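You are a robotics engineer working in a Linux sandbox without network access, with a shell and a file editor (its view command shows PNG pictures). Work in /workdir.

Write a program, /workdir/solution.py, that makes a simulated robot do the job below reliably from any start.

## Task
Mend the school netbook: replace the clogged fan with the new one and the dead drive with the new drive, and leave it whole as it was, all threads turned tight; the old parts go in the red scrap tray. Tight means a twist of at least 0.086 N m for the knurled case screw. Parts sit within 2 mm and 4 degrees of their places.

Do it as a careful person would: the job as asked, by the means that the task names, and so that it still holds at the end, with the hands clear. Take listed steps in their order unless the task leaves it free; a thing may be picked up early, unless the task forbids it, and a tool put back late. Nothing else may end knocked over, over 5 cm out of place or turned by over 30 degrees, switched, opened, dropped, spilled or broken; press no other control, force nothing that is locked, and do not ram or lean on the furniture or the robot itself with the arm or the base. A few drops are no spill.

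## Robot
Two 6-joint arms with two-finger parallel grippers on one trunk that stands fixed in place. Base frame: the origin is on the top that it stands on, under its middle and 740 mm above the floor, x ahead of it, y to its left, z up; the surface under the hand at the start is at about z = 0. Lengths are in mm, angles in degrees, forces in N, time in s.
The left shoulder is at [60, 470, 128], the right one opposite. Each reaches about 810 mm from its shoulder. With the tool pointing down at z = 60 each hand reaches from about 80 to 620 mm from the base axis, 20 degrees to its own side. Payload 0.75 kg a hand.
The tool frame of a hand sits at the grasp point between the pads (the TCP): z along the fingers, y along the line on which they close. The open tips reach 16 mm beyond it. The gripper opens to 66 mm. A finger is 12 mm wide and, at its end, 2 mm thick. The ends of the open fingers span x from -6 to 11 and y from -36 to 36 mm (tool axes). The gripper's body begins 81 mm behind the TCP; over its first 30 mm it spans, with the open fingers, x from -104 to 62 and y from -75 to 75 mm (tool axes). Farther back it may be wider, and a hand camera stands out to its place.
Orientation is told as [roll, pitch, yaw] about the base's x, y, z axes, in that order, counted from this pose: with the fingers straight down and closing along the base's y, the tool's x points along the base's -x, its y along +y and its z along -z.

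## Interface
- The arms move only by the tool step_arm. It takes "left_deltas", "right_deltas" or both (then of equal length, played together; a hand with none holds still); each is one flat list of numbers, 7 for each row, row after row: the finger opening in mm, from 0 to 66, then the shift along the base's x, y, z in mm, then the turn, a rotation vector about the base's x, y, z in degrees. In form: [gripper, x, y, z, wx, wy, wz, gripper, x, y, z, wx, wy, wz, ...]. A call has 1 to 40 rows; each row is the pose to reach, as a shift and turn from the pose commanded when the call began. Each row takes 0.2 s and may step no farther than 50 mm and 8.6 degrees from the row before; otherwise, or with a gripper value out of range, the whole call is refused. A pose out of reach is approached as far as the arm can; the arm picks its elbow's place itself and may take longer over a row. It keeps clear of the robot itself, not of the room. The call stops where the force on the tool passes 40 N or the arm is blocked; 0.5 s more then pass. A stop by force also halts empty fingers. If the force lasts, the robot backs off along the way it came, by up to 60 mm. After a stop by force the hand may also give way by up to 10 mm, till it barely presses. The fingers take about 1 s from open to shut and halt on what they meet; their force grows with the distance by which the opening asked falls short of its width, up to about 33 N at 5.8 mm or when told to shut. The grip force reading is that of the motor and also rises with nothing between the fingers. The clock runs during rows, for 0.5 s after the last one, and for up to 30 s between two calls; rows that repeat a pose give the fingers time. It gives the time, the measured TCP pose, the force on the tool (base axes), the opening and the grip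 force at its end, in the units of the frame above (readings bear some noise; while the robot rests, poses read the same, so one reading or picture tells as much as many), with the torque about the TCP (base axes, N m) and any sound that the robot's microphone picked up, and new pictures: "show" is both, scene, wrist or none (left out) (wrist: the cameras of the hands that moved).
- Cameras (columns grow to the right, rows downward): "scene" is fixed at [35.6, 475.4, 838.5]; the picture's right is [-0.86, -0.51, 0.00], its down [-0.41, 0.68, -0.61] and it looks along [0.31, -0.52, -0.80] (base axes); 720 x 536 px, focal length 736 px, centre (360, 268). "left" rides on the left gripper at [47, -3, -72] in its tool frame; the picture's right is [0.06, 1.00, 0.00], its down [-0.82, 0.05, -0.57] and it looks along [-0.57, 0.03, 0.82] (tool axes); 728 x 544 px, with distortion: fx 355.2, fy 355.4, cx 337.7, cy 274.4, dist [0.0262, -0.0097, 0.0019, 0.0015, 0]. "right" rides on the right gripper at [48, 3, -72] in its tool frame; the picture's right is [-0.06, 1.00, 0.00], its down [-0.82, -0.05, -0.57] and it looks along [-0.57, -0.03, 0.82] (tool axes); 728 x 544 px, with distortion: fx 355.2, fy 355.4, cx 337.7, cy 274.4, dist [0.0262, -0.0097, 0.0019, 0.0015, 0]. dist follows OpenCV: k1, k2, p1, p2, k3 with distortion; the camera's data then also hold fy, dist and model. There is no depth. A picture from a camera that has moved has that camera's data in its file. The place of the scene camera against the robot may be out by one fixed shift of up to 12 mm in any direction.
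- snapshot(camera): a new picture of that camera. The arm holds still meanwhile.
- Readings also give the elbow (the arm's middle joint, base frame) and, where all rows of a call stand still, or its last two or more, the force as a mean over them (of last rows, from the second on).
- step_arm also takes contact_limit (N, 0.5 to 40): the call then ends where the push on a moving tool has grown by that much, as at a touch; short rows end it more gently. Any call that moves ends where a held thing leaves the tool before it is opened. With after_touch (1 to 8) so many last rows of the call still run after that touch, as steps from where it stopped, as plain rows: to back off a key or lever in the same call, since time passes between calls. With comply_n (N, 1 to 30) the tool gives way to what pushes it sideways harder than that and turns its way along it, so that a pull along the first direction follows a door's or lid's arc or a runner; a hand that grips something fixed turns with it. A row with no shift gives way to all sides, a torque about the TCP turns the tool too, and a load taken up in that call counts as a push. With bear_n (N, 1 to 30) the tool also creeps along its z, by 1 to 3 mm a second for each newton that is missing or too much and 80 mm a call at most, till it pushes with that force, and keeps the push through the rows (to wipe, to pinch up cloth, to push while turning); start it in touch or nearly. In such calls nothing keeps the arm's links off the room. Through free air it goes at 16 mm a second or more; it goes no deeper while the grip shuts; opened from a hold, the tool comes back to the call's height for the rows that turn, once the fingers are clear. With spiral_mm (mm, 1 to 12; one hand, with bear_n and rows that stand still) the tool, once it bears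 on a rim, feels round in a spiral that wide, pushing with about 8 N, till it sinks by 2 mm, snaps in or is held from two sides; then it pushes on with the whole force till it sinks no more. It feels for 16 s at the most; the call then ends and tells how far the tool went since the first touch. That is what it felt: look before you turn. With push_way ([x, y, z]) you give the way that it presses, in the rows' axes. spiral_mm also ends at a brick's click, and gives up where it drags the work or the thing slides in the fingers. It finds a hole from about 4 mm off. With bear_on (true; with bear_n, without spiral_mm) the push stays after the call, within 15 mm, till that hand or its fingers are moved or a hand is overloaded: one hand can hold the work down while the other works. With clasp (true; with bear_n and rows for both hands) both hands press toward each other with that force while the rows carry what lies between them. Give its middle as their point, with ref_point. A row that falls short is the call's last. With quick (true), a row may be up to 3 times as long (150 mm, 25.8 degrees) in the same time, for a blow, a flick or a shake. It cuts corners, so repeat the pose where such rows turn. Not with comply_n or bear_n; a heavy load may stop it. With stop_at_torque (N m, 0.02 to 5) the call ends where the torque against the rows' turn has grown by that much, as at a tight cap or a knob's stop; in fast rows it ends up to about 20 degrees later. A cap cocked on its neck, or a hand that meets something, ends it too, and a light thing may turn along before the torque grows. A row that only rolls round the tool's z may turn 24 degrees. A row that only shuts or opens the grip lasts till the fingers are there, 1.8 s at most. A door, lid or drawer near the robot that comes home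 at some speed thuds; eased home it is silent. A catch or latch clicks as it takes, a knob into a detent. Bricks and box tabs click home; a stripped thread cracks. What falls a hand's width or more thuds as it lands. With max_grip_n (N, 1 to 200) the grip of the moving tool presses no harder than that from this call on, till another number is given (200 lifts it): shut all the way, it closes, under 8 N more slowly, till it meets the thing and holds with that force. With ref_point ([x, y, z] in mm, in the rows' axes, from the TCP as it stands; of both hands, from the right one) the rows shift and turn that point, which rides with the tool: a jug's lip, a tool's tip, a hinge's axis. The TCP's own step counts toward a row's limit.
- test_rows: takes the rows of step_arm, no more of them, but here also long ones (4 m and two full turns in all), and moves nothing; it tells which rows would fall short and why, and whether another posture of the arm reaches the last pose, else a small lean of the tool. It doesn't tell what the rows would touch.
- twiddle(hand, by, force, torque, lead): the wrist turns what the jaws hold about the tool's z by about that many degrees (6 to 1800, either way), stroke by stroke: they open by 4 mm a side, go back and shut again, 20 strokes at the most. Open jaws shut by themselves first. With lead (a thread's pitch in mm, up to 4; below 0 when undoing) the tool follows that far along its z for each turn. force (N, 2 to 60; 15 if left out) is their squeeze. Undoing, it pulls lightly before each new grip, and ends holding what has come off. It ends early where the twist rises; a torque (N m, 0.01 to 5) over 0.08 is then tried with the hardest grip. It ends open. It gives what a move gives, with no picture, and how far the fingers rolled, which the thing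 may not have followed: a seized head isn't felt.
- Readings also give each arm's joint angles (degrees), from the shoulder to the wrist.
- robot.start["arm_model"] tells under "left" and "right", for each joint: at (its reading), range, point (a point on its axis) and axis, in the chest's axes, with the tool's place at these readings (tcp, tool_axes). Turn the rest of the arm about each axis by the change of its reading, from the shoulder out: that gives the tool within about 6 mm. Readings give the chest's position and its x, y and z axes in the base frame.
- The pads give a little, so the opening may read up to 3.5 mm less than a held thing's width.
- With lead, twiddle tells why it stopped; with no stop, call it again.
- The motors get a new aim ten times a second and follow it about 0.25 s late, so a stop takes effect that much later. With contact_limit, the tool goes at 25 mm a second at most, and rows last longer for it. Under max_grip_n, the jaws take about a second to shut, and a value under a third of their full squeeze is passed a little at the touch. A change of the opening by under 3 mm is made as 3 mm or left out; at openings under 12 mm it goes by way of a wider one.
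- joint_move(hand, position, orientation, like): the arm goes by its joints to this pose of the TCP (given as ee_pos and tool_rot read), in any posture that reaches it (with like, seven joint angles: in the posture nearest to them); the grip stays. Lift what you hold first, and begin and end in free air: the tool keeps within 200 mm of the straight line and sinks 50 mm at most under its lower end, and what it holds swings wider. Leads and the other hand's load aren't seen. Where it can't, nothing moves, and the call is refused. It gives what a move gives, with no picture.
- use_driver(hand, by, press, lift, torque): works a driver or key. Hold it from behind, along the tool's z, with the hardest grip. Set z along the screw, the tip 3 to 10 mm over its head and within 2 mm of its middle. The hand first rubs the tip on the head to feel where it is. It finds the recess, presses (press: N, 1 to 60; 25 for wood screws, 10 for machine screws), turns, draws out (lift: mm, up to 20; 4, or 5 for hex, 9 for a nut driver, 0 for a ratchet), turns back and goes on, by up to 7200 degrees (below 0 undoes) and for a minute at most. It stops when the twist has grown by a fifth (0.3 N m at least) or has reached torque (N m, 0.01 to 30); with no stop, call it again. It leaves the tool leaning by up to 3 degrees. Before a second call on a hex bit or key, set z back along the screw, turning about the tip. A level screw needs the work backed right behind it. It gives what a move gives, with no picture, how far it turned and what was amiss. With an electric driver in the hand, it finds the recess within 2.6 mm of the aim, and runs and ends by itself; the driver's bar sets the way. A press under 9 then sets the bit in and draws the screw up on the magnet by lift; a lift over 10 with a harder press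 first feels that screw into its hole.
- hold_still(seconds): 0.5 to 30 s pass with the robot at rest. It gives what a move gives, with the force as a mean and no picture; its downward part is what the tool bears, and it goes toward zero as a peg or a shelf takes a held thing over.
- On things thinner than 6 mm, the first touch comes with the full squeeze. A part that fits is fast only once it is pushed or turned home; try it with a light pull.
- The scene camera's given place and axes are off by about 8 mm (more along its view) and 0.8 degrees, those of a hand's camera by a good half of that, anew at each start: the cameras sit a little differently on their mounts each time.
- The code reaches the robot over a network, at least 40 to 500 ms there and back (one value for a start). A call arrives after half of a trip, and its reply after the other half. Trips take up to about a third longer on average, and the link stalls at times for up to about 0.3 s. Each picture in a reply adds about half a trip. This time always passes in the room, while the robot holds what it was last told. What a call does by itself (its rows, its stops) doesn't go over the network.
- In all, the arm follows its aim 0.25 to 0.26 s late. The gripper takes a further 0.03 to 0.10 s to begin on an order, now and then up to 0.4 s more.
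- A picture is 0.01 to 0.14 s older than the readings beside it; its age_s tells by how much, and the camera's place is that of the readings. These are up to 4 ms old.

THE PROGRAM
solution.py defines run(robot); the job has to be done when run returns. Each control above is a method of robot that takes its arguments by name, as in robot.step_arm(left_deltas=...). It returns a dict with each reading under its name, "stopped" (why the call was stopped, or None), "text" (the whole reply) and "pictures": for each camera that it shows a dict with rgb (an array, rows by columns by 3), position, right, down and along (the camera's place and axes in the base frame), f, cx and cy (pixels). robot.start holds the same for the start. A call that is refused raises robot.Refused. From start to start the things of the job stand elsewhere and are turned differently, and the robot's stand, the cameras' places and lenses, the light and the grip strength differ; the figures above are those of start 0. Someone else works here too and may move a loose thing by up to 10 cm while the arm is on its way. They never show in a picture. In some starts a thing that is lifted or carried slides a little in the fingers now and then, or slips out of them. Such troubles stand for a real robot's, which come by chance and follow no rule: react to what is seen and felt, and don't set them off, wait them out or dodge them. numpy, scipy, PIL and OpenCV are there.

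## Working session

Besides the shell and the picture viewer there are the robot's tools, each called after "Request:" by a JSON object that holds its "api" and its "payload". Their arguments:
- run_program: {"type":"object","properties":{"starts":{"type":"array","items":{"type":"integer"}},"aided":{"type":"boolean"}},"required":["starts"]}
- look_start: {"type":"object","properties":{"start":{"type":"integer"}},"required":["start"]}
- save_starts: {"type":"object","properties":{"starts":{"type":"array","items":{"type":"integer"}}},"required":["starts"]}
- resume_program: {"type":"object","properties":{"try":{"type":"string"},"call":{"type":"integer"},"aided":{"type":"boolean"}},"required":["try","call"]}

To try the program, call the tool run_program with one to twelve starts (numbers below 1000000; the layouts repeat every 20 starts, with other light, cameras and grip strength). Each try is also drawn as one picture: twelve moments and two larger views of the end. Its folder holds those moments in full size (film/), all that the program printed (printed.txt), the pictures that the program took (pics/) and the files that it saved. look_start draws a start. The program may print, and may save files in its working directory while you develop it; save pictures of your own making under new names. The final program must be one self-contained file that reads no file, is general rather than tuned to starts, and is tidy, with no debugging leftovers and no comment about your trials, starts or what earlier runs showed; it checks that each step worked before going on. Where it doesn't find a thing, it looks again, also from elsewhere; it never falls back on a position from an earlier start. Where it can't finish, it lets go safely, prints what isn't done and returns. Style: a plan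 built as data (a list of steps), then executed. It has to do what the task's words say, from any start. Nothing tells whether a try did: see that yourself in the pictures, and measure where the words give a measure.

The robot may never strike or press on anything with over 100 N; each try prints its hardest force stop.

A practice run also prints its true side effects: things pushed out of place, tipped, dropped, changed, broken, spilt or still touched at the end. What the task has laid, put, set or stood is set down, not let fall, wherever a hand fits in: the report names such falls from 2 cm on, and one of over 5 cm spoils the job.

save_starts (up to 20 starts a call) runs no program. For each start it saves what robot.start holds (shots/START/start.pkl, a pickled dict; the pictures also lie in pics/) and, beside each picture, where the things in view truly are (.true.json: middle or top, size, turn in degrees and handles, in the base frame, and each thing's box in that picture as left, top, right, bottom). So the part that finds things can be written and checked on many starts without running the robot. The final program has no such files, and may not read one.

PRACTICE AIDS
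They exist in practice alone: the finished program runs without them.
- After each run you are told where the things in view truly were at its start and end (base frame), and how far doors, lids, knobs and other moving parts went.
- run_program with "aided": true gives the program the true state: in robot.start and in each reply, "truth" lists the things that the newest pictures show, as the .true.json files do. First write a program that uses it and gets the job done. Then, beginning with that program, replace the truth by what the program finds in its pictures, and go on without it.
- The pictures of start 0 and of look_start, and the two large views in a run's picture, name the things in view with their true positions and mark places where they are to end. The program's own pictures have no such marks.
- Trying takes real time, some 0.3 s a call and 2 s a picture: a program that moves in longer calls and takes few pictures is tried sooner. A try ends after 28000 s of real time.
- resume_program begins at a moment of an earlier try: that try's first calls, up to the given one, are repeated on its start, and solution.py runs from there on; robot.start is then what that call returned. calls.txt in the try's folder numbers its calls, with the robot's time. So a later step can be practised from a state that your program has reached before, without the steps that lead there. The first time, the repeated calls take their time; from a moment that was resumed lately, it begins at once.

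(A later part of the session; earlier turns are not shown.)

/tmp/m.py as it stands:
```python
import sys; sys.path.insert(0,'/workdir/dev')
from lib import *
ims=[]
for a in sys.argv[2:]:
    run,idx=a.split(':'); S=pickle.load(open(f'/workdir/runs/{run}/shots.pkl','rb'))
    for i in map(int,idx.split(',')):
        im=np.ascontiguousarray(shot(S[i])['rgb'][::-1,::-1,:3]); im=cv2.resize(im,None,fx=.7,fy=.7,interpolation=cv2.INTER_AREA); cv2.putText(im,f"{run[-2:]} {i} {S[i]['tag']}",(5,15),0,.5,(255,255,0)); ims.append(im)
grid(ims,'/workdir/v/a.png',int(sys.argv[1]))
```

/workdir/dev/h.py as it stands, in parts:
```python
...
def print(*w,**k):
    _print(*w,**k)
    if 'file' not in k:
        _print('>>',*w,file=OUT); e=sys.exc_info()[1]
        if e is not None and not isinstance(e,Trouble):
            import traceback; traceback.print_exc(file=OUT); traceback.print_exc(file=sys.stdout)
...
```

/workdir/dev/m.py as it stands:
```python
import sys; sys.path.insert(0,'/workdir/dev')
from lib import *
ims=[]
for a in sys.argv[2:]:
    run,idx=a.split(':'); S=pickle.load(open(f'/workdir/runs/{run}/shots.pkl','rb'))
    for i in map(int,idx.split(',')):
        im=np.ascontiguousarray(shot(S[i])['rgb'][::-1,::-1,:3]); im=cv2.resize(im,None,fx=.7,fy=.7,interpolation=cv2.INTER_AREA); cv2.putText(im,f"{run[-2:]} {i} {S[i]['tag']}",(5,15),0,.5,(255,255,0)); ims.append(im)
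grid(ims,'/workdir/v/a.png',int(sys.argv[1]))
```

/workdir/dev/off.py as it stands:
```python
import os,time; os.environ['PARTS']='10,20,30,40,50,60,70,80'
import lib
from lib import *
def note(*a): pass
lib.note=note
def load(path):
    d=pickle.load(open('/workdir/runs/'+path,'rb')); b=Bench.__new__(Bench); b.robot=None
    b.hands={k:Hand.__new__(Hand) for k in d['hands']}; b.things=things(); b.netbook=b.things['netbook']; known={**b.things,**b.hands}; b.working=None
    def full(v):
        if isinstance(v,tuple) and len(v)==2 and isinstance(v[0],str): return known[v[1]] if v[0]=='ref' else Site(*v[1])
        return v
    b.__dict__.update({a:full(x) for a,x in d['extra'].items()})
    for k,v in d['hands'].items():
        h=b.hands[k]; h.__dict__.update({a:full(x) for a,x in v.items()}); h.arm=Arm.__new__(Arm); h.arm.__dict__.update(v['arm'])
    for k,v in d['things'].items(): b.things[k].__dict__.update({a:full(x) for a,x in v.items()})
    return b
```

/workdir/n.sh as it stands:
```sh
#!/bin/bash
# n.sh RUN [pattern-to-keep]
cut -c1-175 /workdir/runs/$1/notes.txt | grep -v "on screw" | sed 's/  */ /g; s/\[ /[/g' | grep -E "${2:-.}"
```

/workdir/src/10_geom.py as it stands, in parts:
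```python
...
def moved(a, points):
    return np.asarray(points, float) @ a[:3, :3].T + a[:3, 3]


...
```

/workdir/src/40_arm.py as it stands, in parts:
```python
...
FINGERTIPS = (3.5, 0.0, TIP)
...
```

Request:
{"api": "run_program", "payload": {"starts": [7,14,15,17,18,19,20,21,22,23], "aided": true}}

```text
start 7: the program ran to its end; ended at 2085 s after 752 calls; force stops 0; side effects: none; picture: runs/030_start7/film.png
truly, at the start (base frame, mm): new fan middle [410.0, -245.0, 25.0], turned -90.0 degrees; new drive middle [410.0, -350.0, 24.0], turned -90.0 degrees; service cover middle [321.0, -45.0, 54.0], turned -90.0 degrees; knurled case screw middle [277.0, 58.0, 52.0], turned -90.0 degrees; knurled case screw middle [277.0, -148.0, 52.0], turned -90.0 degrees; long-life battery middle [407.0, -45.0, 47.0], turned -90.0 degrees; clogged fan middle [320.0, 5.0, 41.0], turned -90.0 degrees; scrap tray top [390.0, 215.0, 16.0], turned -90.0 degrees; school netbook middle [345.0, -45.0, 33.0], turned -90.0 degrees; blue work board middle [340.0, -45.0, 11.0], turned -90.0 degrees; red scrap tray middle [390.0, 215.0, 23.0], turned -90.0 degrees; netbook leaflet middle [608.0, -60.0, 133.0], turned -89.0 degrees
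truly, at the end (base frame, mm): new fan middle [410.0, -245.0, 25.0], turned -90.0 degrees; new drive middle [410.0, -350.0, 24.0], turned -90.0 degrees; service cover middle [321.0, -44.0, 54.0], turned -90.0 degrees; knurled case screw middle [279.0, 52.0, 59.0], turned 102.0 degrees; knurled case screw middle [276.0, -147.0, 56.0], turned -54.0 degrees; long-life battery middle [116.0, -171.0, 15.0], turned -70.0 degrees; clogged fan middle [320.0, 6.0, 41.0], turned -90.0 degrees; scrap tray top [390.0, 215.0, 16.0], turned -90.0 degrees; red scrap tray middle [390.0, 215.0, 23.0], turned -90.0 degrees; school netbook middle [345.0, -45.0, 33.0], turned -90.0 degrees; blue work board middle [340.0, -45.0, 11.0], turned -90.0 degrees; netbook leaflet middle [608.0, -60.0, 133.0], turned -89.0 degrees
undo the left screw: the left screw is still in its thread
undo the left screw: the left screw isn't seen
undo the left screw: the left screw isn't found
undo the left screw: the left screw isn't found
undo the left screw: the left screw isn't found
undo the left screw: the left screw isn't found
undo the left screw: the left screw isn't found
undo the left screw: the left screw isn't where it was
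Not done: undo the left screw; stand the left screw in a holder; stand the right screw in a holder; lay the cover aside; scrap the clogged fan; fit the new fan; scrap the dead drive; fit the new drive; put the cover on; start the right screw; start the left screw; tighten the left screw; tighten the right screw; put the battery in; check the work; take the hands away

start 14: the program ran to its end; ended at 1470 s after 836 calls; force stops 0; side effects: none; picture: runs/030_start14/film.png
truly, at the start (base frame, mm): new fan middle [410.0, -245.0, 25.0], turned -90.0 degrees; new drive middle [410.0, -350.0, 24.0], turned -90.0 degrees; service cover middle [321.0, -45.0, 54.0], turned -90.0 degrees; knurled case screw middle [277.0, 58.0, 52.0], turned -90.0 degrees; knurled case screw middle [277.0, -148.0, 52.0], turned -90.0 degrees; long-life battery middle [407.0, -45.0, 47.0], turned -90.0 degrees; clogged fan middle [320.0, 5.0, 41.0], turned -90.0 degrees; scrap tray top [390.0, 215.0, 16.0], turned -90.0 degrees; school netbook middle [345.0, -45.0, 33.0], turned -90.0 degrees; blue work board middle [340.0, -45.0, 11.0], turned -90.0 degrees; red scrap tray middle [390.0, 215.0, 23.0], turned -90.0 degrees; netbook leaflet middle [613.0, -33.0, 133.0], turned -90.0 degrees
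truly, at the end (base frame, mm): new fan middle [320.0, 7.0, 41.0], turned -90.0 degrees; service cover middle [321.0, -44.0, 54.0], turned -90.0 degrees; knurled case screw middle [277.0, 59.0, 52.0], turned -50.0 degrees; knurled case screw middle [277.0, -147.0, 52.0], turned -94.0 degrees; long-life battery middle [407.0, -44.0, 47.0], turned -90.0 degrees; clogged fan middle [390.0, 258.0, 21.0], turned -90.0 degrees; dead drive middle [391.0, 182.0, 20.0], turned -90.0 degrees; scrap tray top [390.0, 215.0, 16.0], turned -90.0 degrees; red scrap tray middle [390.0, 215.0, 23.0], turned -90.0 degrees; school netbook middle [345.0, -44.0, 33.0], turned -90.0 degrees; blue work board middle [340.0, -45.0, 11.0], turned -90.0 degrees; netbook leaflet middle [613.0, -33.0, 133.0], turned -90.0 degrees
The netbook is mended.

start 15: the program ran to its end; ended at 1313 s after 784 calls; force stops 0; side effects: none; picture: runs/030_start15/film.png
truly, at the start (base frame, mm): new fan middle [410.0, -245.0, 25.0], turned -90.0 degrees; new drive middle [410.0, -350.0, 24.0], turned -90.0 degrees; service cover middle [321.0, -45.0, 54.0], turned -90.0 degrees; knurled case screw middle [277.0, 58.0, 52.0], turned -90.0 degrees; knurled case screw middle [277.0, -148.0, 52.0], turned -90.0 degrees; long-life battery middle [407.0, -45.0, 47.0], turned -90.0 degrees; clogged fan middle [320.0, 5.0, 41.0], turned -90.0 degrees; scrap tray top [390.0, 215.0, 16.0], turned -90.0 degrees; red scrap tray middle [390.0, 215.0, 23.0], turned -90.0 degrees; school netbook middle [345.0, -45.0, 33.0], turned -90.0 degrees; blue work board middle [340.0, -45.0, 11.0], turned -90.0 degrees; netbook leaflet middle [605.0, -45.0, 133.0], turned -90.0 degrees
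truly, at the end (base frame, mm): new fan middle [320.0, 4.0, 41.0], turned -90.0 degrees; service cover middle [322.0, -46.0, 54.0], turned -90.0 degrees; knurled case screw middle [277.0, 57.0, 52.0], turned -59.0 degrees; knurled case screw middle [277.0, -149.0, 52.0], turned -55.0 degrees; long-life battery middle [408.0, -46.0, 47.0], turned -90.0 degrees; clogged fan middle [391.0, 258.0, 21.0], turned -90.0 degrees; dead drive middle [390.0, 181.0, 20.0], turned -90.0 degrees; scrap tray top [390.0, 215.0, 16.0], turned -90.0 degrees; red scrap tray middle [390.0, 215.0, 23.0], turned -90.0 degrees; school netbook middle [345.0, -46.0, 33.0], turned -90.0 degrees; blue work board middle [340.0, -45.0, 11.0], turned -90.0 degrees; netbook leaflet middle [605.0, -45.0, 133.0], turned -90.0 degrees
The netbook is mended.

start 17: the program ran to its end; ended at 1407 s after 847 calls; force stops 0; side effects: none; picture: runs/030_start17/film.png
truly, at the start (base frame, mm): new fan middle [410.0, -245.0, 25.0], turned -90.0 degrees; new drive middle [410.0, -350.0, 24.0], turned -90.0 degrees; service cover middle [321.0, -45.0, 54.0], turned -90.0 degrees; knurled case screw middle [277.0, 58.0, 52.0], turned -90.0 degrees; knurled case screw middle [277.0, -148.0, 52.0], turned -90.0 degrees; long-life battery middle [407.0, -45.0, 47.0], turned -90.0 degrees; clogged fan middle [320.0, 5.0, 41.0], turned -90.0 degrees; scrap tray top [390.0, 215.0, 16.0], turned -90.0 degrees; red scrap tray middle [390.0, 215.0, 23.0], turned -90.0 degrees; school netbook middle [345.0, -45.0, 33.0], turned -90.0 degrees; blue work board middle [340.0, -45.0, 11.0], turned -90.0 degrees; netbook leaflet middle [605.0, -45.0, 133.0], turned -90.0 degrees
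truly, at the end (base frame, mm): new fan middle [319.0, 6.0, 41.0], turned -90.0 degrees; service cover middle [321.0, -44.0, 54.0], turned -90.0 degrees; knurled case screw middle [277.0, 58.0, 52.0], turned -121.0 degrees; knurled case screw middle [277.0, -148.0, 52.0], turned -77.0 degrees; long-life battery middle [407.0, -45.0, 47.0], turned -90.0 degrees; clogged fan middle [391.0, 256.0, 21.0], turned -90.0 degrees; dead drive middle [391.0, 181.0, 20.0], turned -90.0 degrees; scrap tray top [391.0, 215.0, 16.0], turned -90.0 degrees; red scrap tray middle [391.0, 215.0, 23.0], turned -90.0 degrees; school netbook middle [345.0, -45.0, 33.0], turned -90.0 degrees; blue work board middle [340.0, -45.0, 11.0], turned -90.0 degrees; netbook leaflet middle [605.0, -45.0, 133.0], turned -90.0 degrees
The netbook is mended.

start 18: the program ran to its end; ended at 1225 s after 814 calls; force stops 0; side effects: none; picture: runs/030_start18/film.png
truly, at the start (base frame, mm): new fan middle [410.0, -245.0, 25.0], turned -90.0 degrees; new drive middle [410.0, -350.0, 24.0], turned -90.0 degrees; service cover middle [321.0, -45.0, 54.0], turned -90.0 degrees; knurled case screw middle [277.0, 58.0, 52.0], turned -90.0 degrees; knurled case screw middle [277.0, -148.0, 52.0], turned -90.0 degrees; long-life battery middle [407.0, -45.0, 47.0], turned -90.0 degrees; clogged fan middle [320.0, 5.0, 41.0], turned -90.0 degrees; scrap tray top [390.0, 215.0, 16.0], turned -90.0 degrees; school netbook middle [345.0, -45.0, 33.0], turned -90.0 degrees; blue work board middle [340.0, -45.0, 11.0], turned -90.0 degrees; red scrap tray middle [390.0, 215.0, 23.0], turned -90.0 degrees; netbook leaflet middle [605.0, -45.0, 133.0], turned -90.0 degrees
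truly, at the end (base frame, mm): new fan middle [320.0, 6.0, 41.0], turned -90.0 degrees; service cover middle [322.0, -43.0, 54.0], turned -90.0 degrees; knurled case screw middle [277.0, 59.0, 52.0], turned -33.0 degrees; knurled case screw middle [277.0, -147.0, 52.0], turned -55.0 degrees; long-life battery middle [408.0, -43.0, 47.0], turned -90.0 degrees; clogged fan middle [391.0, 259.0, 21.0], turned -90.0 degrees; dead drive middle [392.0, 183.0, 20.0], turned -90.0 degrees; scrap tray top [390.0, 215.0, 16.0], turned -90.0 degrees; red scrap tray middle [390.0, 215.0, 23.0], turned -90.0 degrees; school netbook middle [345.0, -44.0, 33.0], turned -90.0 degrees; blue work board middle [340.0, -44.0, 11.0], turned -90.0 degrees; netbook leaflet middle [605.0, -45.0, 133.0], turned -90.0 degrees
The netbook is mended.

start 19: the program ran to its end; ended at 1199 s after 800 calls; force stops 0; side effects: none; picture: runs/030_start19/film.png
truly, at the start (base frame, mm): new fan middle [410.0, -245.0, 25.0], turned -90.0 degrees; new drive middle [410.0, -350.0, 24.0], turned -90.0 degrees; service cover middle [322.0, -45.0, 54.0], turned -90.0 degrees; knurled case screw middle [277.0, 58.0, 52.0], turned -90.0 degrees; knurled case screw middle [277.0, -148.0, 52.0], turned -90.0 degrees; long-life battery middle [407.0, -45.0, 47.0], turned -90.0 degrees; clogged fan middle [320.0, 5.0, 41.0], turned -90.0 degrees; scrap tray top [390.0, 215.0, 16.0], turned -90.0 degrees; school netbook middle [345.0, -45.0, 33.0], turned -90.0 degrees; red scrap tray middle [390.0, 215.0, 23.0], turned -90.0 degrees; blue work board middle [340.0, -45.0, 11.0], turned -90.0 degrees; netbook leaflet middle [605.0, -45.0, 133.0], turned -90.0 degrees
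truly, at the end (base frame, mm): new fan middle [320.0, 5.0, 41.0], turned -90.0 degrees; service cover middle [322.0, -45.0, 54.0], turned -90.0 degrees; knurled case screw middle [277.0, 58.0, 52.0], turned -78.0 degrees; knurled case screw middle [278.0, -148.0, 52.0], turned -62.0 degrees; long-life battery middle [408.0, -45.0, 47.0], turned -90.0 degrees; clogged fan middle [390.0, 257.0, 21.0], turned -90.0 degrees; dead drive middle [389.0, 183.0, 20.0], turned -90.0 degrees; scrap tray top [390.0, 215.0, 16.0], turned -90.0 degrees; red scrap tray middle [390.0, 215.0, 23.0], turned -90.0 degrees; school netbook middle [345.0, -45.0, 33.0], turned -90.0 degrees; blue work board middle [340.0, -45.0, 11.0], turned -90.0 degrees; netbook leaflet middle [605.0, -45.0, 133.0], turned -90.0 degrees
The netbook is mended.

start 20: the program ran to its end; ended at 1372 s after 875 calls; force stops 0; side effects: none; picture: runs/030_start20/film.png
truly, at the start (base frame, mm): new fan middle [410.0, -195.0, 25.0], turned -90.0 degrees; new drive middle [410.0, -300.0, 24.0], turned -90.0 degrees; service cover middle [322.0, 5.0, 54.0], turned -90.0 degrees; knurled case screw middle [277.0, 108.0, 52.0], turned -90.0 degrees; knurled case screw middle [277.0, -98.0, 52.0], turned -90.0 degrees; long-life battery middle [407.0, 5.0, 47.0], turned -90.0 degrees; clogged fan middle [320.0, 55.0, 41.0], turned -90.0 degrees; scrap tray top [390.0, 265.0, 16.0], turned -90.0 degrees; school netbook middle [345.0, 5.0, 33.0], turned -90.0 degrees; blue work board middle [340.0, 5.0, 11.0], turned -90.0 degrees; red scrap tray middle [390.0, 265.0, 23.0], turned -90.0 degrees; netbook leaflet middle [604.0, 41.0, 133.0], turned -90.0 degrees
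truly, at the end (base frame, mm): new fan middle [320.0, 55.0, 41.0], turned -90.0 degrees; service cover middle [321.0, 5.0, 54.0], turned -90.0 degrees; knurled case screw middle [277.0, 108.0, 52.0], turned -135.0 degrees; knurled case screw middle [277.0, -98.0, 52.0], turned -47.0 degrees; long-life battery middle [407.0, 5.0, 47.0], turned -90.0 degrees; clogged fan middle [390.0, 306.0, 21.0], turned -90.0 degrees; dead drive middle [390.0, 232.0, 20.0], turned -90.0 degrees; scrap tray top [390.0, 265.0, 16.0], turned -90.0 degrees; red scrap tray middle [390.0, 265.0, 23.0], turned -90.0 degrees; school netbook middle [345.0, 5.0, 33.0], turned -90.0 degrees; blue work board middle [340.0, 5.0, 11.0], turned -90.0 degrees; netbook leaflet middle [604.0, 41.0, 133.0], turned -90.0 degrees
undo the left screw: the left screw isn't seen
The netbook is mended.

start 21: the program ran to its end; ended at 1777 s after 943 calls; force stops 0; side effects: none; picture: runs/030_start21/film.png
truly, at the start (base frame, mm): new fan middle [360.0, -195.0, 25.0], turned -90.0 degrees; new drive middle [360.0, -300.0, 24.0], turned -90.0 degrees; service cover middle [272.0, 5.0, 54.0], turned -90.0 degrees; knurled case screw middle [227.0, 108.0, 52.0], turned -90.0 degrees; knurled case screw middle [227.0, -98.0, 52.0], turned -90.0 degrees; long-life battery middle [357.0, 5.0, 47.0], turned -90.0 degrees; clogged fan middle [270.0, 55.0, 41.0], turned -90.0 degrees; scrap tray top [340.0, 265.0, 16.0], turned -90.0 degrees; school netbook middle [295.0, 5.0, 33.0], turned -90.0 degrees; blue work board middle [290.0, 5.0, 11.0], turned -90.0 degrees; red scrap tray middle [340.0, 265.0, 23.0], turned -90.0 degrees; netbook leaflet middle [562.0, -1.0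, 133.0], turned -91.0 degrees
truly, at the end (base frame, mm): new fan middle [270.0, 55.0, 41.0], turned -91.0 degrees; service cover middle [271.0, 5.0, 54.0], turned -91.0 degrees; knurled case screw middle [205.0, 250.0, 24.0], turned -48.0 degrees; knurled case screw middle [216.0, 223.0, 22.0], turned -177.0 degrees; long-life battery middle [65.0, -163.0, 15.0], turned -71.0 degrees; clogged fan middle [338.0, 307.0, 21.0], turned -90.0 degrees; dead drive middle [340.0, 233.0, 20.0], turned -90.0 degrees; scrap tray top [340.0, 265.0, 16.0], turned -90.0 degrees; red scrap tray middle [340.0, 265.0, 23.0], turned -90.0 degrees; school netbook middle [295.0, 5.0, 33.0], turned -91.0 degrees; blue work board middle [290.0, 5.0, 11.0], turned -90.0 degrees; netbook leaflet middle [562.0, -1.0, 133.0], turned -91.0 degrees
start the right screw: the right screw doesn't lie as it should
start the right screw: the right screw isn't where it was
start the right screw: the right screw isn't found
start the right screw: the right screw isn't found
start the right screw: the right screw isn't found
start the right screw: the right screw isn't found
start the right screw: the fingers don't get round the right screw
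start the right screw: the right screw isn't where it was
Not done: start the right screw; start the left screw; tighten the left screw; tighten the right screw; put the battery in; check the work; take the hands away

start 22: the program ran to its end; ended at 1159 s after 789 calls; force stops 0; side effects: none; picture: runs/030_start22/film.png
truly, at the start (base frame, mm): new fan middle [410.0, -245.0, 25.0], turned -90.0 degrees; new drive middle [410.0, -350.0, 24.0], turned -90.0 degrees; service cover middle [321.0, -45.0, 54.0], turned -90.0 degrees; knurled case screw middle [277.0, 58.0, 52.0], turned -90.0 degrees; knurled case screw middle [277.0, -148.0, 52.0], turned -90.0 degrees; long-life battery middle [407.0, -45.0, 47.0], turned -90.0 degrees; clogged fan middle [320.0, 5.0, 41.0], turned -90.0 degrees; scrap tray top [390.0, 215.0, 16.0], turned -90.0 degrees; school netbook middle [345.0, -45.0, 33.0], turned -90.0 degrees; red scrap tray middle [390.0, 215.0, 23.0], turned -90.0 degrees; blue work board middle [340.0, -45.0, 11.0], turned -90.0 degrees; netbook leaflet middle [612.0, -9.0, 133.0], turned -89.0 degrees
truly, at the end (base frame, mm): new fan middle [320.0, 5.0, 41.0], turned -90.0 degrees; service cover middle [321.0, -44.0, 54.0], turned -90.0 degrees; knurled case screw middle [277.0, 58.0, 52.0], turned -56.0 degrees; knurled case screw middle [276.0, -148.0, 52.0], turned -65.0 degrees; long-life battery middle [407.0, -45.0, 47.0], turned -90.0 degrees; clogged fan middle [390.0, 257.0, 21.0], turned -90.0 degrees; dead drive middle [390.0, 182.0, 20.0], turned -90.0 degrees; scrap tray top [390.0, 215.0, 16.0], turned -90.0 degrees; red scrap tray middle [390.0, 215.0, 23.0], turned -90.0 degrees; school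 netbook middle [344.0, -45.0, 33.0], turned -90.0 degrees; blue work board middle [340.0, -45.0, 11.0], turned -90.0 degrees; netbook leaflet middle [612.0, -9.0, 133.0], turned -89.0 degrees
The netbook is mended.

start 23: the program ran to its end; ended at 1388 s after 806 calls; force stops 1, the hardest at 50 N; side effects: none; picture: runs/030_start23/film.png
truly, at the start (base frame, mm): new fan middle [410.0, -245.0, 25.0], turned -90.0 degrees; new drive middle [410.0, -350.0, 24.0], turned -90.0 degrees; service cover middle [321.0, -45.0, 54.0], turned -90.0 degrees; knurled case screw middle [277.0, 58.0, 52.0], turned -90.0 degrees; knurled case screw middle [277.0, -148.0, 52.0], turned -90.0 degrees; long-life battery middle [407.0, -45.0, 47.0], turned -90.0 degrees; clogged fan middle [320.0, 5.0, 41.0], turned -90.0 degrees; scrap tray top [390.0, 215.0, 16.0], turned -90.0 degrees; red scrap tray middle [390.0, 215.0, 23.0], turned -90.0 degrees; school netbook middle [345.0, -45.0, 33.0], turned -90.0 degrees; blue work board middle [340.0, -45.0, 11.0], turned -90.0 degrees; netbook leaflet middle [610.0, -70.0, 133.0], turned -90.0 degrees
truly, at the end (base frame, mm): service cover middle [323.0, -43.0, 54.0], turned -90.0 degrees; knurled case screw middle [278.0, 60.0, 52.0], turned -63.0 degrees; knurled case screw middle [278.0, -146.0, 52.0], turned -47.0 degrees; long-life battery middle [408.0, -43.0, 47.0], turned -90.0 degrees; clogged fan middle [392.0, 261.0, 21.0], turned -90.0 degrees; dead drive middle [391.0, 186.0, 20.0], turned -90.0 degrees; scrap tray top [392.0, 218.0, 16.0], turned -90.0 degrees; red scrap tray middle [392.0, 218.0, 23.0], turned -90.0 degrees; school netbook middle [346.0, -43.0, 33.0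], turned -90.0 degrees; blue work board middle [342.0, -42.0, 11.0], turned -90.0 degrees; netbook leaflet middle [610.0, -70.0, 133.0], turned -90.0 degrees
The netbook is mended.
```

```bash
cd /workdir; echo "--- 7"; ./n.sh 030_start7 | sed -n '/== 3/,$p' | head -32 | cut -c1-150; echo '--- 20'; ./n.sh 030_start20 | sed -n '/== 3/,/== 4/p' | cut -c1-150 | grep -v drag; echo '--- 21'; ./n.sh 030_start21 | sed -n '/== 12/,$p' | grep -v drag| head -24 | cut -c1-170; echo '--- 23'; ./n.sh 030_start23 | grep -B6 -A4 '!!.*orce' | grep -v torque | cut -c1-220 | head -24
```

```text
--- 7
== 3 undo the left screw call 117 t=209.4
[162] loose L16.4 left screw [-68.2 103.8 46.3 -0.0 0.0 -0.2] T[-68,104,56]y115t0 [-0.1 0.3 1.2 0.2 0.0 0.2]
 drag
[173] loose L16.1 left screw [-68.2 103.8 46.8 -0.0 0.0 -0.1] T[-68,103,56]y76t0 [-0.8 -0.1 1.0 0.4 0.2 -0.7]
 drag
[187] loose L16.7 left screw [-68.3 103.8 46.8 -0.0 0.0 -0.1] T[-68,103,56]y37t0 [-0.9 -0.2 0.8 0.2 -0.1 -0.6]
 drag
[191] rise L29.4 left screw [-68.3 103.8 46.8 -0.0 0.0 -0.1] T[-68,103,56]y37t0 3.1
>> undo the left screw: the left screw is still in its thread
[223] loose L16.4 left screw [-68.3 103.7 46.2 -0.0 0.0 0.0] T[-69,104,57]y270t1 [-0.7 -0.8 0.9 0.0 0.5 -0.6]
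 drag
[234] loose L16.4 left screw [-68.3 103.7 46.8 -0.0 0.0 0.0] T[-68,100,59]y231t1 [-0.3 3.7 -2.0 0.6 0.1 -0.2]
 drag -2.0/2 -2.0/3
[248] loose L16.7 left screw [-68.3 103.6 46.8 -0.0 0.0 -0.0] T[-66,97,60]y192t2 [-2.5 4.0 1.0 0.8 0.1 -0.6]
 drag
>> undo the left screw: the left screw isn't seen
[255] found L65.7 left screw [-55.4 95.5 50.2 25.5 -29.7 -96.5] T[-66,97,59]y192t0
[257] sighted L65.7 left screw [-56.1 98.9 50.3 27.3 -22.7 -77.6] T[-66,97,59]y192t0
[259] sighted L65.7 left screw [-57.3 81.2 59.2 97.7 -0.2 -0.2] T[-66,97,59]y192t0
[263] found L65.7 left screw [-51.5 51.4 58.3 0.3 126.4 127.9] T[-66,97,59]y192t0
[265] sighted L65.7 left screw [-58.8 78.0 58.5 92.9 0.3 0.3] T[-66,97,59]y192t0
[277] found R65.7 left screw [-65.2 99.2 46.0 -2.5 -0.1 -0.0] T[-66,97,59]y192t0
[282] sighted L65.7 left screw [-68.7 107.3 50.2 33.1 4.3 18.9] T[-66,97,59]y192t0
[286] found L65.7 left screw [89.2 198.1 19.4 83.5 1.7 1.7] T[-66,97,59]y192t0
[321] found R65.7 left screw [-196.3 -185.7 39.0 96.7 17.7 15.5] T[-69,-102,56]y36t0
[327] sighted R65.7 left screw [-204.7 -199.1 38.2 79.9 -58.5 -54.3] T[-69,-102,56]y36t0
[333] found R65.7 left screw [-265.3 -190.4 38.0 90.3 31.9 29.5] T[-69,-102,56]y36t0
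>> undo the left screw: the left screw isn't found
[342] found L65.7 left screw [-56.6 93.1 49.7 22.1 -32.1 -115.3] T[-66,97,59]y192t0
[350] found L65.7 left screw [-57.8 77.8 58.6 94.1 0.2 0.2] T[-66,97,59]y192t0
[352] sighted L65.7 left screw [-59.1 81.8 58.4 93.6 0.5 0.5] T[-66,97,59]y192t0
[361] found left screw [85.5 63.3 42.1 9.0 -127.8 -117.9] T[-66,97,59]y192t0
--- 20
== 3 undo the left screw call 148 t=230.1
[201] loose L16.1 left screw [-68.1 102.9 46.3 -0.0 0.0 -0.2] T[-69,103,56]y117t0 [-0.2 -0.0 1.3 0.0 0.1 -0.0]
[209] loose L16.4 left screw [-68.0 102.9 46.8 -0.0 0.0 -0.2] T[-69,102,56]y76t0 [-0.2 0.7 1.1 0.2 -0.2 -1.4]
[223] loose L16.1 left screw [-68.0 103.0 46.8 -0.0 0.0 -0.2] T[-69,102,56]y34t0 [-0.3 0.3 0.4 0.2 -0.2 -0.2]
>> undo the left screw: the left screw isn't seen
[230] found L66.1 left screw [-68.3 102.7 46.3 1.4 0.3 0.0] T[-69,102,56]y33t0
[232] sighted L66.1 left screw [-68.3 102.6 46.2 1.1 0.1 0.0] T[-69,102,56]y33t0
[234] sighted L66.1 left screw [-68.0 102.1 46.3 -0.4 -0.5 0.0] T[-69,102,56]y33t0
[246] loose L16.4 left screw [-68.0 102.7 46.8 -0.0 -0.0 -0.2] T[-69,102,56]y-8t0 [-0.1 -0.1 0.7 0.1 0.4 0.2]
[250] rise L30.4 left screw [-68.3 102.3 46.8 -0.0 -0.0 0.1] T[-69,102,56]y-8t0 4.5
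== 4 stand the left screw in a holder call 250 t=419.1
--- 21
== 12 start the right screw call 489 t=684.2
 no fix #89
[504] gripped L16.3 right screw [-90.7 189.0 14.7 0.0 0.3 -0.2] T[-91,190,24]y36t1 [-0.1 0.1 -0.4 -0.1 -0.1 -0.2] [0.2 -0.2 -0.6 -0.2 -0.3 0.2]
[509] lifted L16.3 right screw [-90.8 188.9 25.4 -0.3 0.2 15.3] T[-91,190,35]y52t1 [0.5 -0.1 -0.0 0.2 -0.1 -0.2]
[510] in hand L16.3 right screw [-91.2 190.0 25.6 -0.3 0.1 15.3] T[-91,190,35]y52t1 24 24 26 [-0.1 1.2 0.2 -0.0 -0.0 0.0]
[512] in hand L16.3 right screw [-69.5 -103.4 60.4 0.2 -0.0 0.4] T[-70,-103,70]y37t1 25 24 25 [-0.0 -0.0 -0.0 0.0 -0.0 0.0]
[515] down L16.3 right screw [-58.2 -105.7 50.1 -0.7 -0.4 -0.1] T[-59,-105,59]y36t1 [-1.6 2.7 -0.1 0.7 0.4 0.2]
[517] in hand L16.3 right screw [-57.9 -108.3 56.5 -1.3 -0.5 -0.0] T[-58,-107,66]y36t2 25 24 25 [-0.0 -0.0 -0.0 -0.0 -0.0 -0.0]
[537] down L16.2 right screw [-66.5 -103.6 47.1 -0.4 -0.3 0.6] T[-67,-108,59]y77t29 [-1.3 0.7 -0.3 0.4 0.3 -0.5]
[541] let go L30.2 right screw [-69.4 -102.6 46.8 0.0 0.0 -0.5] T[-66,-118,59]y93t89 False [-0.0 -0.0 0.0 -0.0 -0.0 0.0]
>> start the right screw: the right screw doesn't lie as it should
[545] found R65.9 right screw [-65.7 -108.2 56.0 92.8 3.7 3.7] T[-66,-118,59]y93t89
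[547] sighted R65.9 right screw [-65.6 -107.9 56.1 92.3 3.2 3.2] T[-66,-118,59]y93t89
[549] sighted R65.9 right screw [-66.2 -108.6 56.4 92.6 2.1 2.1] T[-66,-118,59]y93t89
[549] turn over R65.9 right screw [-66.2 -108.6 56.4 92.6 2.1 2.1] T[-66,-118,59]y93t89 90 [0.0 8.6 23.0 93.5 93.5 -49.7] [-90.4 189.3 17.2 7.7 28.7 147.
[565] gripped R16.2 right screw [-67.5 -108.9 60.3 84.3 2.7 2.6] T[-67,-118,59]y93t90 [0.5 0.4 -0.3 0.7 0.1 0.3] [1.3 0.1 -0.6 0.8 0.2 0.3]
[567] in hand R16.2 right screw [-66.5 -108.3 74.8 82.1 2.4 2.8] T[-67,-117,73]y93t90 26 26 27 [0.0 -0.4 0.4 -2.5 0.0 0.0]
[569] in hand R16.2 right screw [-90.1 188.4 35.6 8.0 29.7 147.3] T[-87,193,43]y227t31 21 25 27 [0.0 0.0 -0.0 -0.0 -0.0 0.0]
[592] down R16.2 right screw [-90.0 190.7 19.0 7.6 28.0 147.7] T[-87,195,27]y228t34 [-0.4 -1.4 -1.8 -0.5 0.2 -0.0]
[603] found L65.9 right screw [28.9 232.6 32.1 66.0 73.2 73.9] T[-79,218,22]y-87t180
[605] sighted L65.9 right screw [51.8 228.2 32.2 67.2 -74.6 -73.0] T[-79,218,22]y-87t180
[607] sighted L65.9 right screw [55.0 226.7 32.5 68.7 -71.4 -70.5] T[-79,218,22]y-87t180
[607] turn over L65.9 right screw [55.0 226.7 32.5 68.7 -71.4 -70.5] T[-79,218,22]y-87t180 90 [0.0 12.5 17.2 93.5 -93.5 49.7] [-90.8 190.1 17.2 17.3 17.3 88.8]
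>> start the right screw: the right screw isn't where it was
--- 23
[676] stroke R30.4 right screw [-67.9 -102.8 44.3 0.0 0.0 0.4] T[-68,-103,54]y175t0 0.1 1 False
[685] stroke R30.0 right screw [-67.8 -102.8 43.6 0.0 0.0 0.4] T[-68,-103,54]y216t0 0.1 1 False
[690] stroke R30.4 right screw [-67.9 -102.9 42.9 0.0 0.0 0.4] T[-68,-103,53]y257t0 0.1 0 False
[694] stroke R30.0 right screw [-67.9 -102.8 42.1 0.0 0.0 0.4] T[-68,-103,52]y-61t0 0.1 0 False
 !! [702] None stopped in row 16 (right hand): the held thing left the tool; the commanded pose is now th
[702] stroke R0.0 right screw [-67.9 -102.8 42.0 0.0 0.0 0.4] T[-68,-104,52]y38t0 0.1 308 True
 !! [704] None stopped in row 11 (right hand): the force on the tool passed its limit at 50 N (the readin
 jump #123 2.8
[714] stroke R16.3 right screw [-67.2 -103.2 42.0 0.0 0.0 0.6] T[-68,-104,52]y35t0 0.1 204 True
 jump #124 2.4
```

```bash
cd /workdir; ./n.sh 030_start21 | sed -n '/^.512/,/^.537/p' | cut -c1-200; cat > dev/lg.py <<'E'
from off import *
run,a,b,h=sys.argv[1],int(sys.argv[2]),int(sys.argv[3]),sys.argv[4]
L=pickle.load(open(f'runs/{run}/log.pkl','rb')); np.set_printoptions(precision=1,floatmode='fixed')
for i in range(a,b+1):
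    n,k,r=L[i]
    if n!='step_arm': print(i,n); continue
    d=np.reshape(k.get(h+'_deltas',np.zeros(7)),(-1,7))
    print(i,len(d),d[-1],'>',np.array(r[h+'_ee_pos']),np.array(r[h+'_tool_rot']),'F',np.array(r[h+'_ft_force']).round().astype(int),'Tz',r[h+'_torque'][2],r[h+'_width'],r[h+'_gripper_force'],k.get('stop_at_torque',''),(r['stopped'] or '')[:40])
E
python3 dev/lg.py 030_start21 512 537 left | sed 's/  */ /g; s/\[ /[/g'; python3 dev/lg.py 030_start23 694 730 right | sed 's/  */ /g; s/\[ /[/g'
```

```text
[512] in hand L16.3 right screw [-69.5 -103.4 60.4 0.2 -0.0 0.4] T[-70,-103,70]y37t1 25 24 25 [-0.0 -0.0 -0.0 0.0 -0.0 0.0]
 drag -1.7/0 -1.6/6
[515] down L16.3 right screw [-58.2 -105.7 50.1 -0.7 -0.4 -0.1] T[-59,-105,59]y36t1 [-1.6 2.7 -0.1 0.7 0.4 0.2]
[517] in hand L16.3 right screw [-57.9 -108.3 56.5 -1.3 -0.5 -0.0] T[-58,-107,66]y36t2 25 24 25 [-0.0 -0.0 -0.0 -0.0 -0.0 -0.0]
 drag -2.7/-2 -2.7/-2 -2.6/-3 -2.3/-1 -1.6/1 -1.7/2 -1.7/2 -1.9/2 -1.8/3 -1.8/5
[537] down L16.2 right screw [-66.5 -103.6 47.1 -0.4 -0.3 0.6] T[-67,-108,59]y77t29 [-1.3 0.7 -0.3 0.4 0.3 -0.5]
512 snapshot
513 4 [0.0 13.4 1.0 -6.8 -0.3 0.0 0.1] > [239.1 -85.7 80.8] [0.6 9.7 87.0] F [-6 15 -2] Tz 0.07 16.3 33.2 
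514 2 [0.0 -2.8 0.0 -9.3 0.5 0.2 -0.2] > [240.1 -88.4 77.3] [0.2 10.5 86.8] F [0 -1 3] Tz 0.08 16.3 33.5 
515 2 [0.0 -1.2 2.6 -1.7 0.1 0.1 0.0] > [240.1 -88.1 77.1] [0.1 10.9 86.8] F [6 -13 8] Tz -0.04 16.3 32.6 
516 5 [0.0 3.2 -8.6 29.7 -3.4 -1.2 0.1] > [240.6 -90.1 83.8] [0.0 11.4 86.8] F [0 2 -5] Tz -0.07 16.3 32.6 
517 snapshot
518 4 [0.0 -12.6 6.4 -5.1 1.9 0.7 0.2] > [229.3 -86.3 83.8] [0.3 10.3 86.9] F [6 -16 -1] Tz -0.14 16.3 33.1 
519 2 [0.0 2.3 0.7 -5.9 0.3 -0.5 0.3] > [231.3 -85.4 78.9] [-0.2 10.2 87.2] F [4 -11 -1] Tz -0.07 16.3 32.4 
520 2 [0.0 -1.0 -0.3 5.8 -0.6 0.0 -0.7] > [230.2 -85.6 82.0] [0.0 10.4 87.2] F [3 -11 -2] Tz 0.08 16.3 33.1 
521 2 [0.0 0.6 1.3 -6.0 0.6 -0.2 -0.1] > [230.6 -85.1 82.0] [-0.2 10.3 87.0] F [4 -12 1] Tz 0.07 16.3 33.1 
522 2 [0.0 -0.6 -0.4 -3.2 -0.0 0.2 0.1] > [229.9 -85.7 80.7] [-0.1 10.5 86.9] F [4 -11 1] Tz 0.09 16.3 33.2 
523 2 [0.0 1.0 -0.1 -0.3 0.1 -0.1 0.6] > [229.9 -84.8 80.4] [0.0 10.3 86.9] F [-1 3 -1] Tz -0.02 16.3 32.2 
524 2 [0.0 0.7 -0.8 -0.1 -0.2 -0.1 0.2] > [231.5 -86.0 80.9] [-0.4 10.6 87.2] F [2 -5 0] Tz -0.01 16.3 33.0 
525 2 [0.0 -1.0 0.4 -0.2 0.2 0.2 -0.7] > [230.4 -85.4 79.9] [-0.2 10.5 87.1] F [0 1 -1] Tz 0.09 16.3 33.3 
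526 2 [0.0 0.1 0.0 -0.4 0.0 -0.0 -0.1] > [230.3 -85.3 79.9] [-0.2 10.4 87.1] F [0 2 0] Tz 0.16 16.3 32.9 
527 2 [0.0 0.0 0.1 -0.3 0.0 -0.0 -0.1] > [230.3 -85.3 80.0] [-0.2 10.4 87.0] F [0 0 0] Tz 0.09 16.3 33.2 
528 3 [0.0 -0.6 2.1 -15.2 1.4 0.9 0.1] > [232.6 -84.1 75.2] [0.1 10.1 86.9] F [0 3 4] Tz 0.12 16.2 32.8 
529 2 [0.0 -1.7 -1.4 -2.5 0.0 0.2 -0.0] > [232.6 -84.1 75.2] [0.1 10.1 86.9] F [-4 12 3] Tz 0.07 16.2 33.0 
530 2 [0.0 -1.7 -1.4 -2.5 0.0 0.2 -0.0] > [232.6 -84.5 75.1] [0.1 10.2 86.9] F [-1 10 6] Tz -0.04 16.2 32.7 
531 2 [0.0 -1.7 -1.0 -2.5 0.0 0.2 0.0] > [233.0 -85.8 74.7] [0.3 10.5 87.1] F [2 2 11] Tz -0.01 16.2 33.1 
532 2 [0.0 -2.1 0.0 -2.3 0.1 -0.0 0.0] > [233.1 -86.7 74.0] [0.2 10.8 87.1] F [2 -2 11] Tz -0.1 16.2 33.2 
533 2 [0.0 -2.2 0.8 -1.6 0.4 0.1 -0.0] > [232.9 -87.3 74.0] [0.2 11.0 87.4] F [5 -8 14] Tz -0.1 16.2 32.8 
534 2 [0.0 -2.0 1.4 -1.6 0.6 0.0 -0.1] > [232.5 -87.1 74.0] [0.0 10.9 87.4] F [2 4 8] Tz -0.09 16.2 33.2 
535 2 [0.0 -1.6 1.2 -1.5 0.5 0.3 -0.2] > [232.3 -86.7 74.2] [0.1 10.8 87.5] F [0 7 8] Tz -0.05 16.2 33.1 
536 2 [0.0 -1.5 0.8 -1.7 0.4 0.2 -0.2] > [232.1 -86.5 74.2] [0.1 10.7 87.5] F [5 -4 12] Tz 0.06 16.2 33.0 
537 2 [0.0 -1.3 0.6 -1.7 0.3 0.2 -0.2] > [231.8 -86.3 74.2] [0.2 10.6 87.5] F [0 5 8] Tz 0.06 16.2 33.2 
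694 34 [30.0 -0.0 0.0 -0.7 -0.0 0.0 -0.0] > [277.0 -157.3 70.1] [-1.8 -4.2 -147.5] F [-3 -2 -1] Tz -0.1 30.0 0.2 0.1 
695 snapshot
696 2 [30.0 1.4 1.6 4.6 0.8 -0.7 -0.7] > [277.5 -156.8 70.2] [-1.9 -4.0 -147.8] F [-2 -2 -2] Tz 0.1 30.0 0.1 
697 2 [30.0 0.7 0.7 0.9 0.3 -0.2 -0.2] > [278.7 -155.1 70.3] [-2.1 -3.5 -147.9] F [3 3 -3] Tz 0.15 30.0 0.1 
698 2 [30.0 -0.6 -0.8 0.9 -0.2 0.1 0.1] > [278.9 -155.3 71.5] [-2.1 -3.3 -147.9] F [3 4 -3] Tz 0.13 30.0 0.1 
699 2 [30.0 -1.1 -0.7 -1.0 -0.3 0.4 0.0] > [276.9 -157.2 71.9] [-1.9 -4.1 -148.2] F [-2 -1 -3] Tz -0.09 30.0 0.0 
700 2 [30.0 1.1 1.2 -0.7 0.3 -0.3 0.4] > [278.1 -155.7 71.8] [-2.1 -3.6 -148.1] F [1 1 -1] Tz -0.11 30.0 0.0 
701 2 [30.0 0.2 -0.3 -1.5 -0.3 0.1 -0.3] > [278.6 -155.5 71.9] [-2.1 -3.5 -148.0] F [-1 -1 0] Tz 0.01 30.0 0.1 
702 34 [30.0 -0.0 0.0 -0.1 -0.0 0.0 -0.0] > [275.9 -146.0 74.1] [-3.9 1.0 -95.7] F [-2 -2 0] Tz -0.07 0.0 24.8 0.1 stopped in row 16 (right hand): the held
703 2 [30.0 0.0 0.0 0.0 0.0 0.0 0.0] > [276.2 -146.5 74.2] [-3.8 0.9 -95.6] F [-2 -3 0] Tz 0.07 30.0 0.2 
704 17 [30.0 -0.0 0.0 -0.0 15.4 -12.9 307.4] > [254.7 -159.3 75.2] [5.8 4.3 70.3] F [1 0 -1] Tz 0.12 30.0 0.1 stopped in row 11 (right hand): the forc
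705 snapshot
706 23 [30.0 26.8 5.0 -5.0 12.5 -1.0 141.2] > [296.0 -176.3 73.8] [0.3 -3.6 -150.4] F [-2 -20 11] Tz 0.01 27.7 0.1 
707 4 [30.0 -17.4 20.4 -2.7 1.9 1.3 2.1] > [278.7 -144.8 69.8] [-2.7 -2.6 -147.3] F [2 -10 4] Tz 0.15 31.2 3.7 
708 3 [30.0 0.4 -11.0 3.3 -0.9 0.4 -1.3] > [275.2 -148.9 68.2] [-2.7 -3.4 -147.7] F [10 6 0] Tz 0.17 30.4 1.7 
709 2 [30.0 3.7 -7.2 2.7 -0.8 -0.1 -0.4] > [271.6 -152.0 69.1] [-2.7 -4.5 -147.8] F [6 8 -1] Tz 0.01 30.0 0.1 
710 2 [30.0 7.7 -3.5 2.5 -0.1 -1.1 -0.4] > [275.6 -154.1 70.8] [-2.0 -3.8 -147.8] F [5 7 -1] Tz 0.09 30.0 0.0 
711 2 [30.0 3.5 -1.5 -0.8 0.1 0.0 0.1] > [277.6 -155.5 70.8] [-2.0 -3.8 -148.2] F [2 4 -2] Tz -0.13 30.0 0.1 
712 2 [30.0 1.0 -0.0 -0.6 -0.2 -0.3 -0.6] > [278.9 -156.2 70.9] [-1.9 -3.8 -148.3] F [1 3 -3] Tz 0.02 30.0 0.0 
713 2 [30.0 -0.0 0.9 -1.1 -0.1 0.2 0.3] > [279.0 -156.2 71.0] [-1.9 -3.7 -148.3] F [1 1 -1] Tz 0.08 30.0 0.1 
714 34 [30.0 -0.0 0.0 -0.0 -0.0 0.0 -0.0] > [278.8 -155.2 71.0] [0.2 4.4 8.1] F [-1 0 0] Tz -0.14 16.3 32.8 0.1 stopped in row 12 (right hand): the torq
715 2 [30.0 0.0 0.0 0.0 0.0 0.0 0.0] > [279.2 -155.9 71.0] [0.1 4.3 8.5] F [-2 -3 0] Tz 0.07 30.4 0.1 
716 12 [30.0 -0.0 0.0 -0.0 12.2 -2.1 203.1] > [280.5 -154.4 70.1] [-1.8 -3.4 -148.8] F [3 5 0] Tz -0.08 30.4 0.0 
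717 snapshot
718 22 [30.0 -0.0 0.0 -0.0 -0.0 0.0 -0.0] > [279.3 -154.8 70.3] [-1.8 -3.6 -148.6] F [1 2 0] Tz -0.08 30.0 0.1 0.2 
719 snapshot
720 10 [30.0 -0.0 0.0 -0.0 -0.0 0.0 -0.0] > [279.8 -155.2 70.3] [-1.5 -3.7 -153.8] F [-2 0 0] Tz -0.31 16.0 33.2 0.1 stopped in row 4 (right hand): the torqu
721 2 [30.0 0.0 0.0 0.0 0.0 0.0 0.0] > [280.1 -155.8 70.2] [-1.3 -3.7 -153.2] F [-1 -2 -1] Tz -0.07 30.0 0.1 
722 5 [30.0 0.8 1.7 28.6 0.9 -0.5 0.2] > [279.5 -156.1 91.7] [-1.4 -3.8 -153.0] F [0 -1 -6] Tz 0.13 30.0 0.1 
723 snapshot
724 2 [66.0 0.0 0.0 0.0 0.0 0.0 0.0] > [279.7 -156.2 92.8] [-1.3 -3.8 -152.9] F [0 -1 -4] Tz 0.09 66.1 0.0 
725 24 [66.0 -88.0 -18.4 4.2 -8.3 4.0 -148.2] > [195.7 -171.1 103.3] [3.9 2.0 58.8] F [5 7 0] Tz 0.18 66.1 0.0 
726 24 [66.0 -76.7 -11.5 -31.9 -9.9 3.6 -134.6] > [118.7 -181.8 76.3] [-4.5 1.9 -76.5] F [-1 0 3] Tz 0.02 66.1 0.2 
727 snapshot
728 5 [66.0 3.2 -1.8 -22.9 -0.2 -0.4 -1.2] > [120.0 -183.5 53.4] [-4.3 1.8 -77.1] F [1 2 4] Tz 0.12 66.1 0.1 
729 snapshot
730 2 [66.0 0.4 -0.5 -6.8 -0.2 -0.2 0.1] > [121.4 -185.0 47.1] [-4.0 1.4 -77.1] F [1 0 3] Tz 0.07 66.1 0.2 
```

```bash
cd /workdir; cat > dev/t17.py <<'E'
from off import *
# collect search views with truth of the screws
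D=[]
for run in ['026_start9']+[f'027_start{i}' for i in range(6)]+['028_start7','029_start7','029_start14','029_start15','030_start7','030_start21']:
    try: S=pickle.load(open(f'runs/{run}/shots.pkl','rb')); L=pickle.load(open(f'runs/{run}/log.pkl','rb'))
    except Exception as e: print(run,e); continue
    b0=[t for t in L[0][2]['truth'] if t['name']=='blue work board'][0]; o=np.array([b0['centre'][0]+5,b0['centre'][1],0]); n=0
    for i,s in enumerate(S):
        if s['width']<60 or not 120<moved(s['tool'],FINGERTIPS)[2]<138: continue
        tr=[(np.array(t['centre'])-o,t['tilt']) for t in L[int(s['tag'])][2].get('truth',[]) if 'screw' in t['name']]
        D.append((run,i,s,tr)); n+=1
    print(run,n,end='; ')
pickle.dump(D,open('/tmp/searchviews.pkl','wb')); print(len(D))
E
python3 dev/t17.py; nproc; python3 - <<'E'
import pickle
L=pickle.load(open('/workdir/runs/030_start21/log.pkl','rb'))
print([t for t in L[603][2]['truth'] if 'screw' in t['name']])
S=pickle.load(open('/workdir/runs/030_start21/shots.pkl','rb')); print([(i,s['tag']) for i,s in enumerate(S) if 590<int(s['tag'])<625])
E
```

```text
026_start9 24; 027_start0 31; 027_start1 11; 027_start2 18; 027_start3 21; 027_start4 28; 027_start5 1; 028_start7 4; 029_start7 29; 029_start14 105; 029_start15 6; 030_start7 205; 030_start21 142; 625
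2
[{'name': 'knurled case screw', 'centre': [205.0, 250.0, 24.0], 'size': [18.0, 18.0, 19.0], 'yaw': -48.0, 'tilt': 0, 'foot_top_z': [15.0, 34.0]}, {'name': 'knurled case screw', 'centre': [216.0, 223.0, 22.0], 'size': [18.0, 18.0, 19.0], 'yaw': -177.0, 'tilt': 180, 'foot_top_z': [12.0, 31.0]}]
[(102, '599'), (103, '601'), (104, '603'), (105, '605'), (106, '607'), (107, '610'), (108, '613'), (109, '615'), (110, '617'), (111, '619'), (112, '621'), (113, '623')]
```

```bash
cd /workdir; python3 dev/m.py 3 030_start21:102,103,104 030_start7:45,46,47
```

```text
(no output)
```

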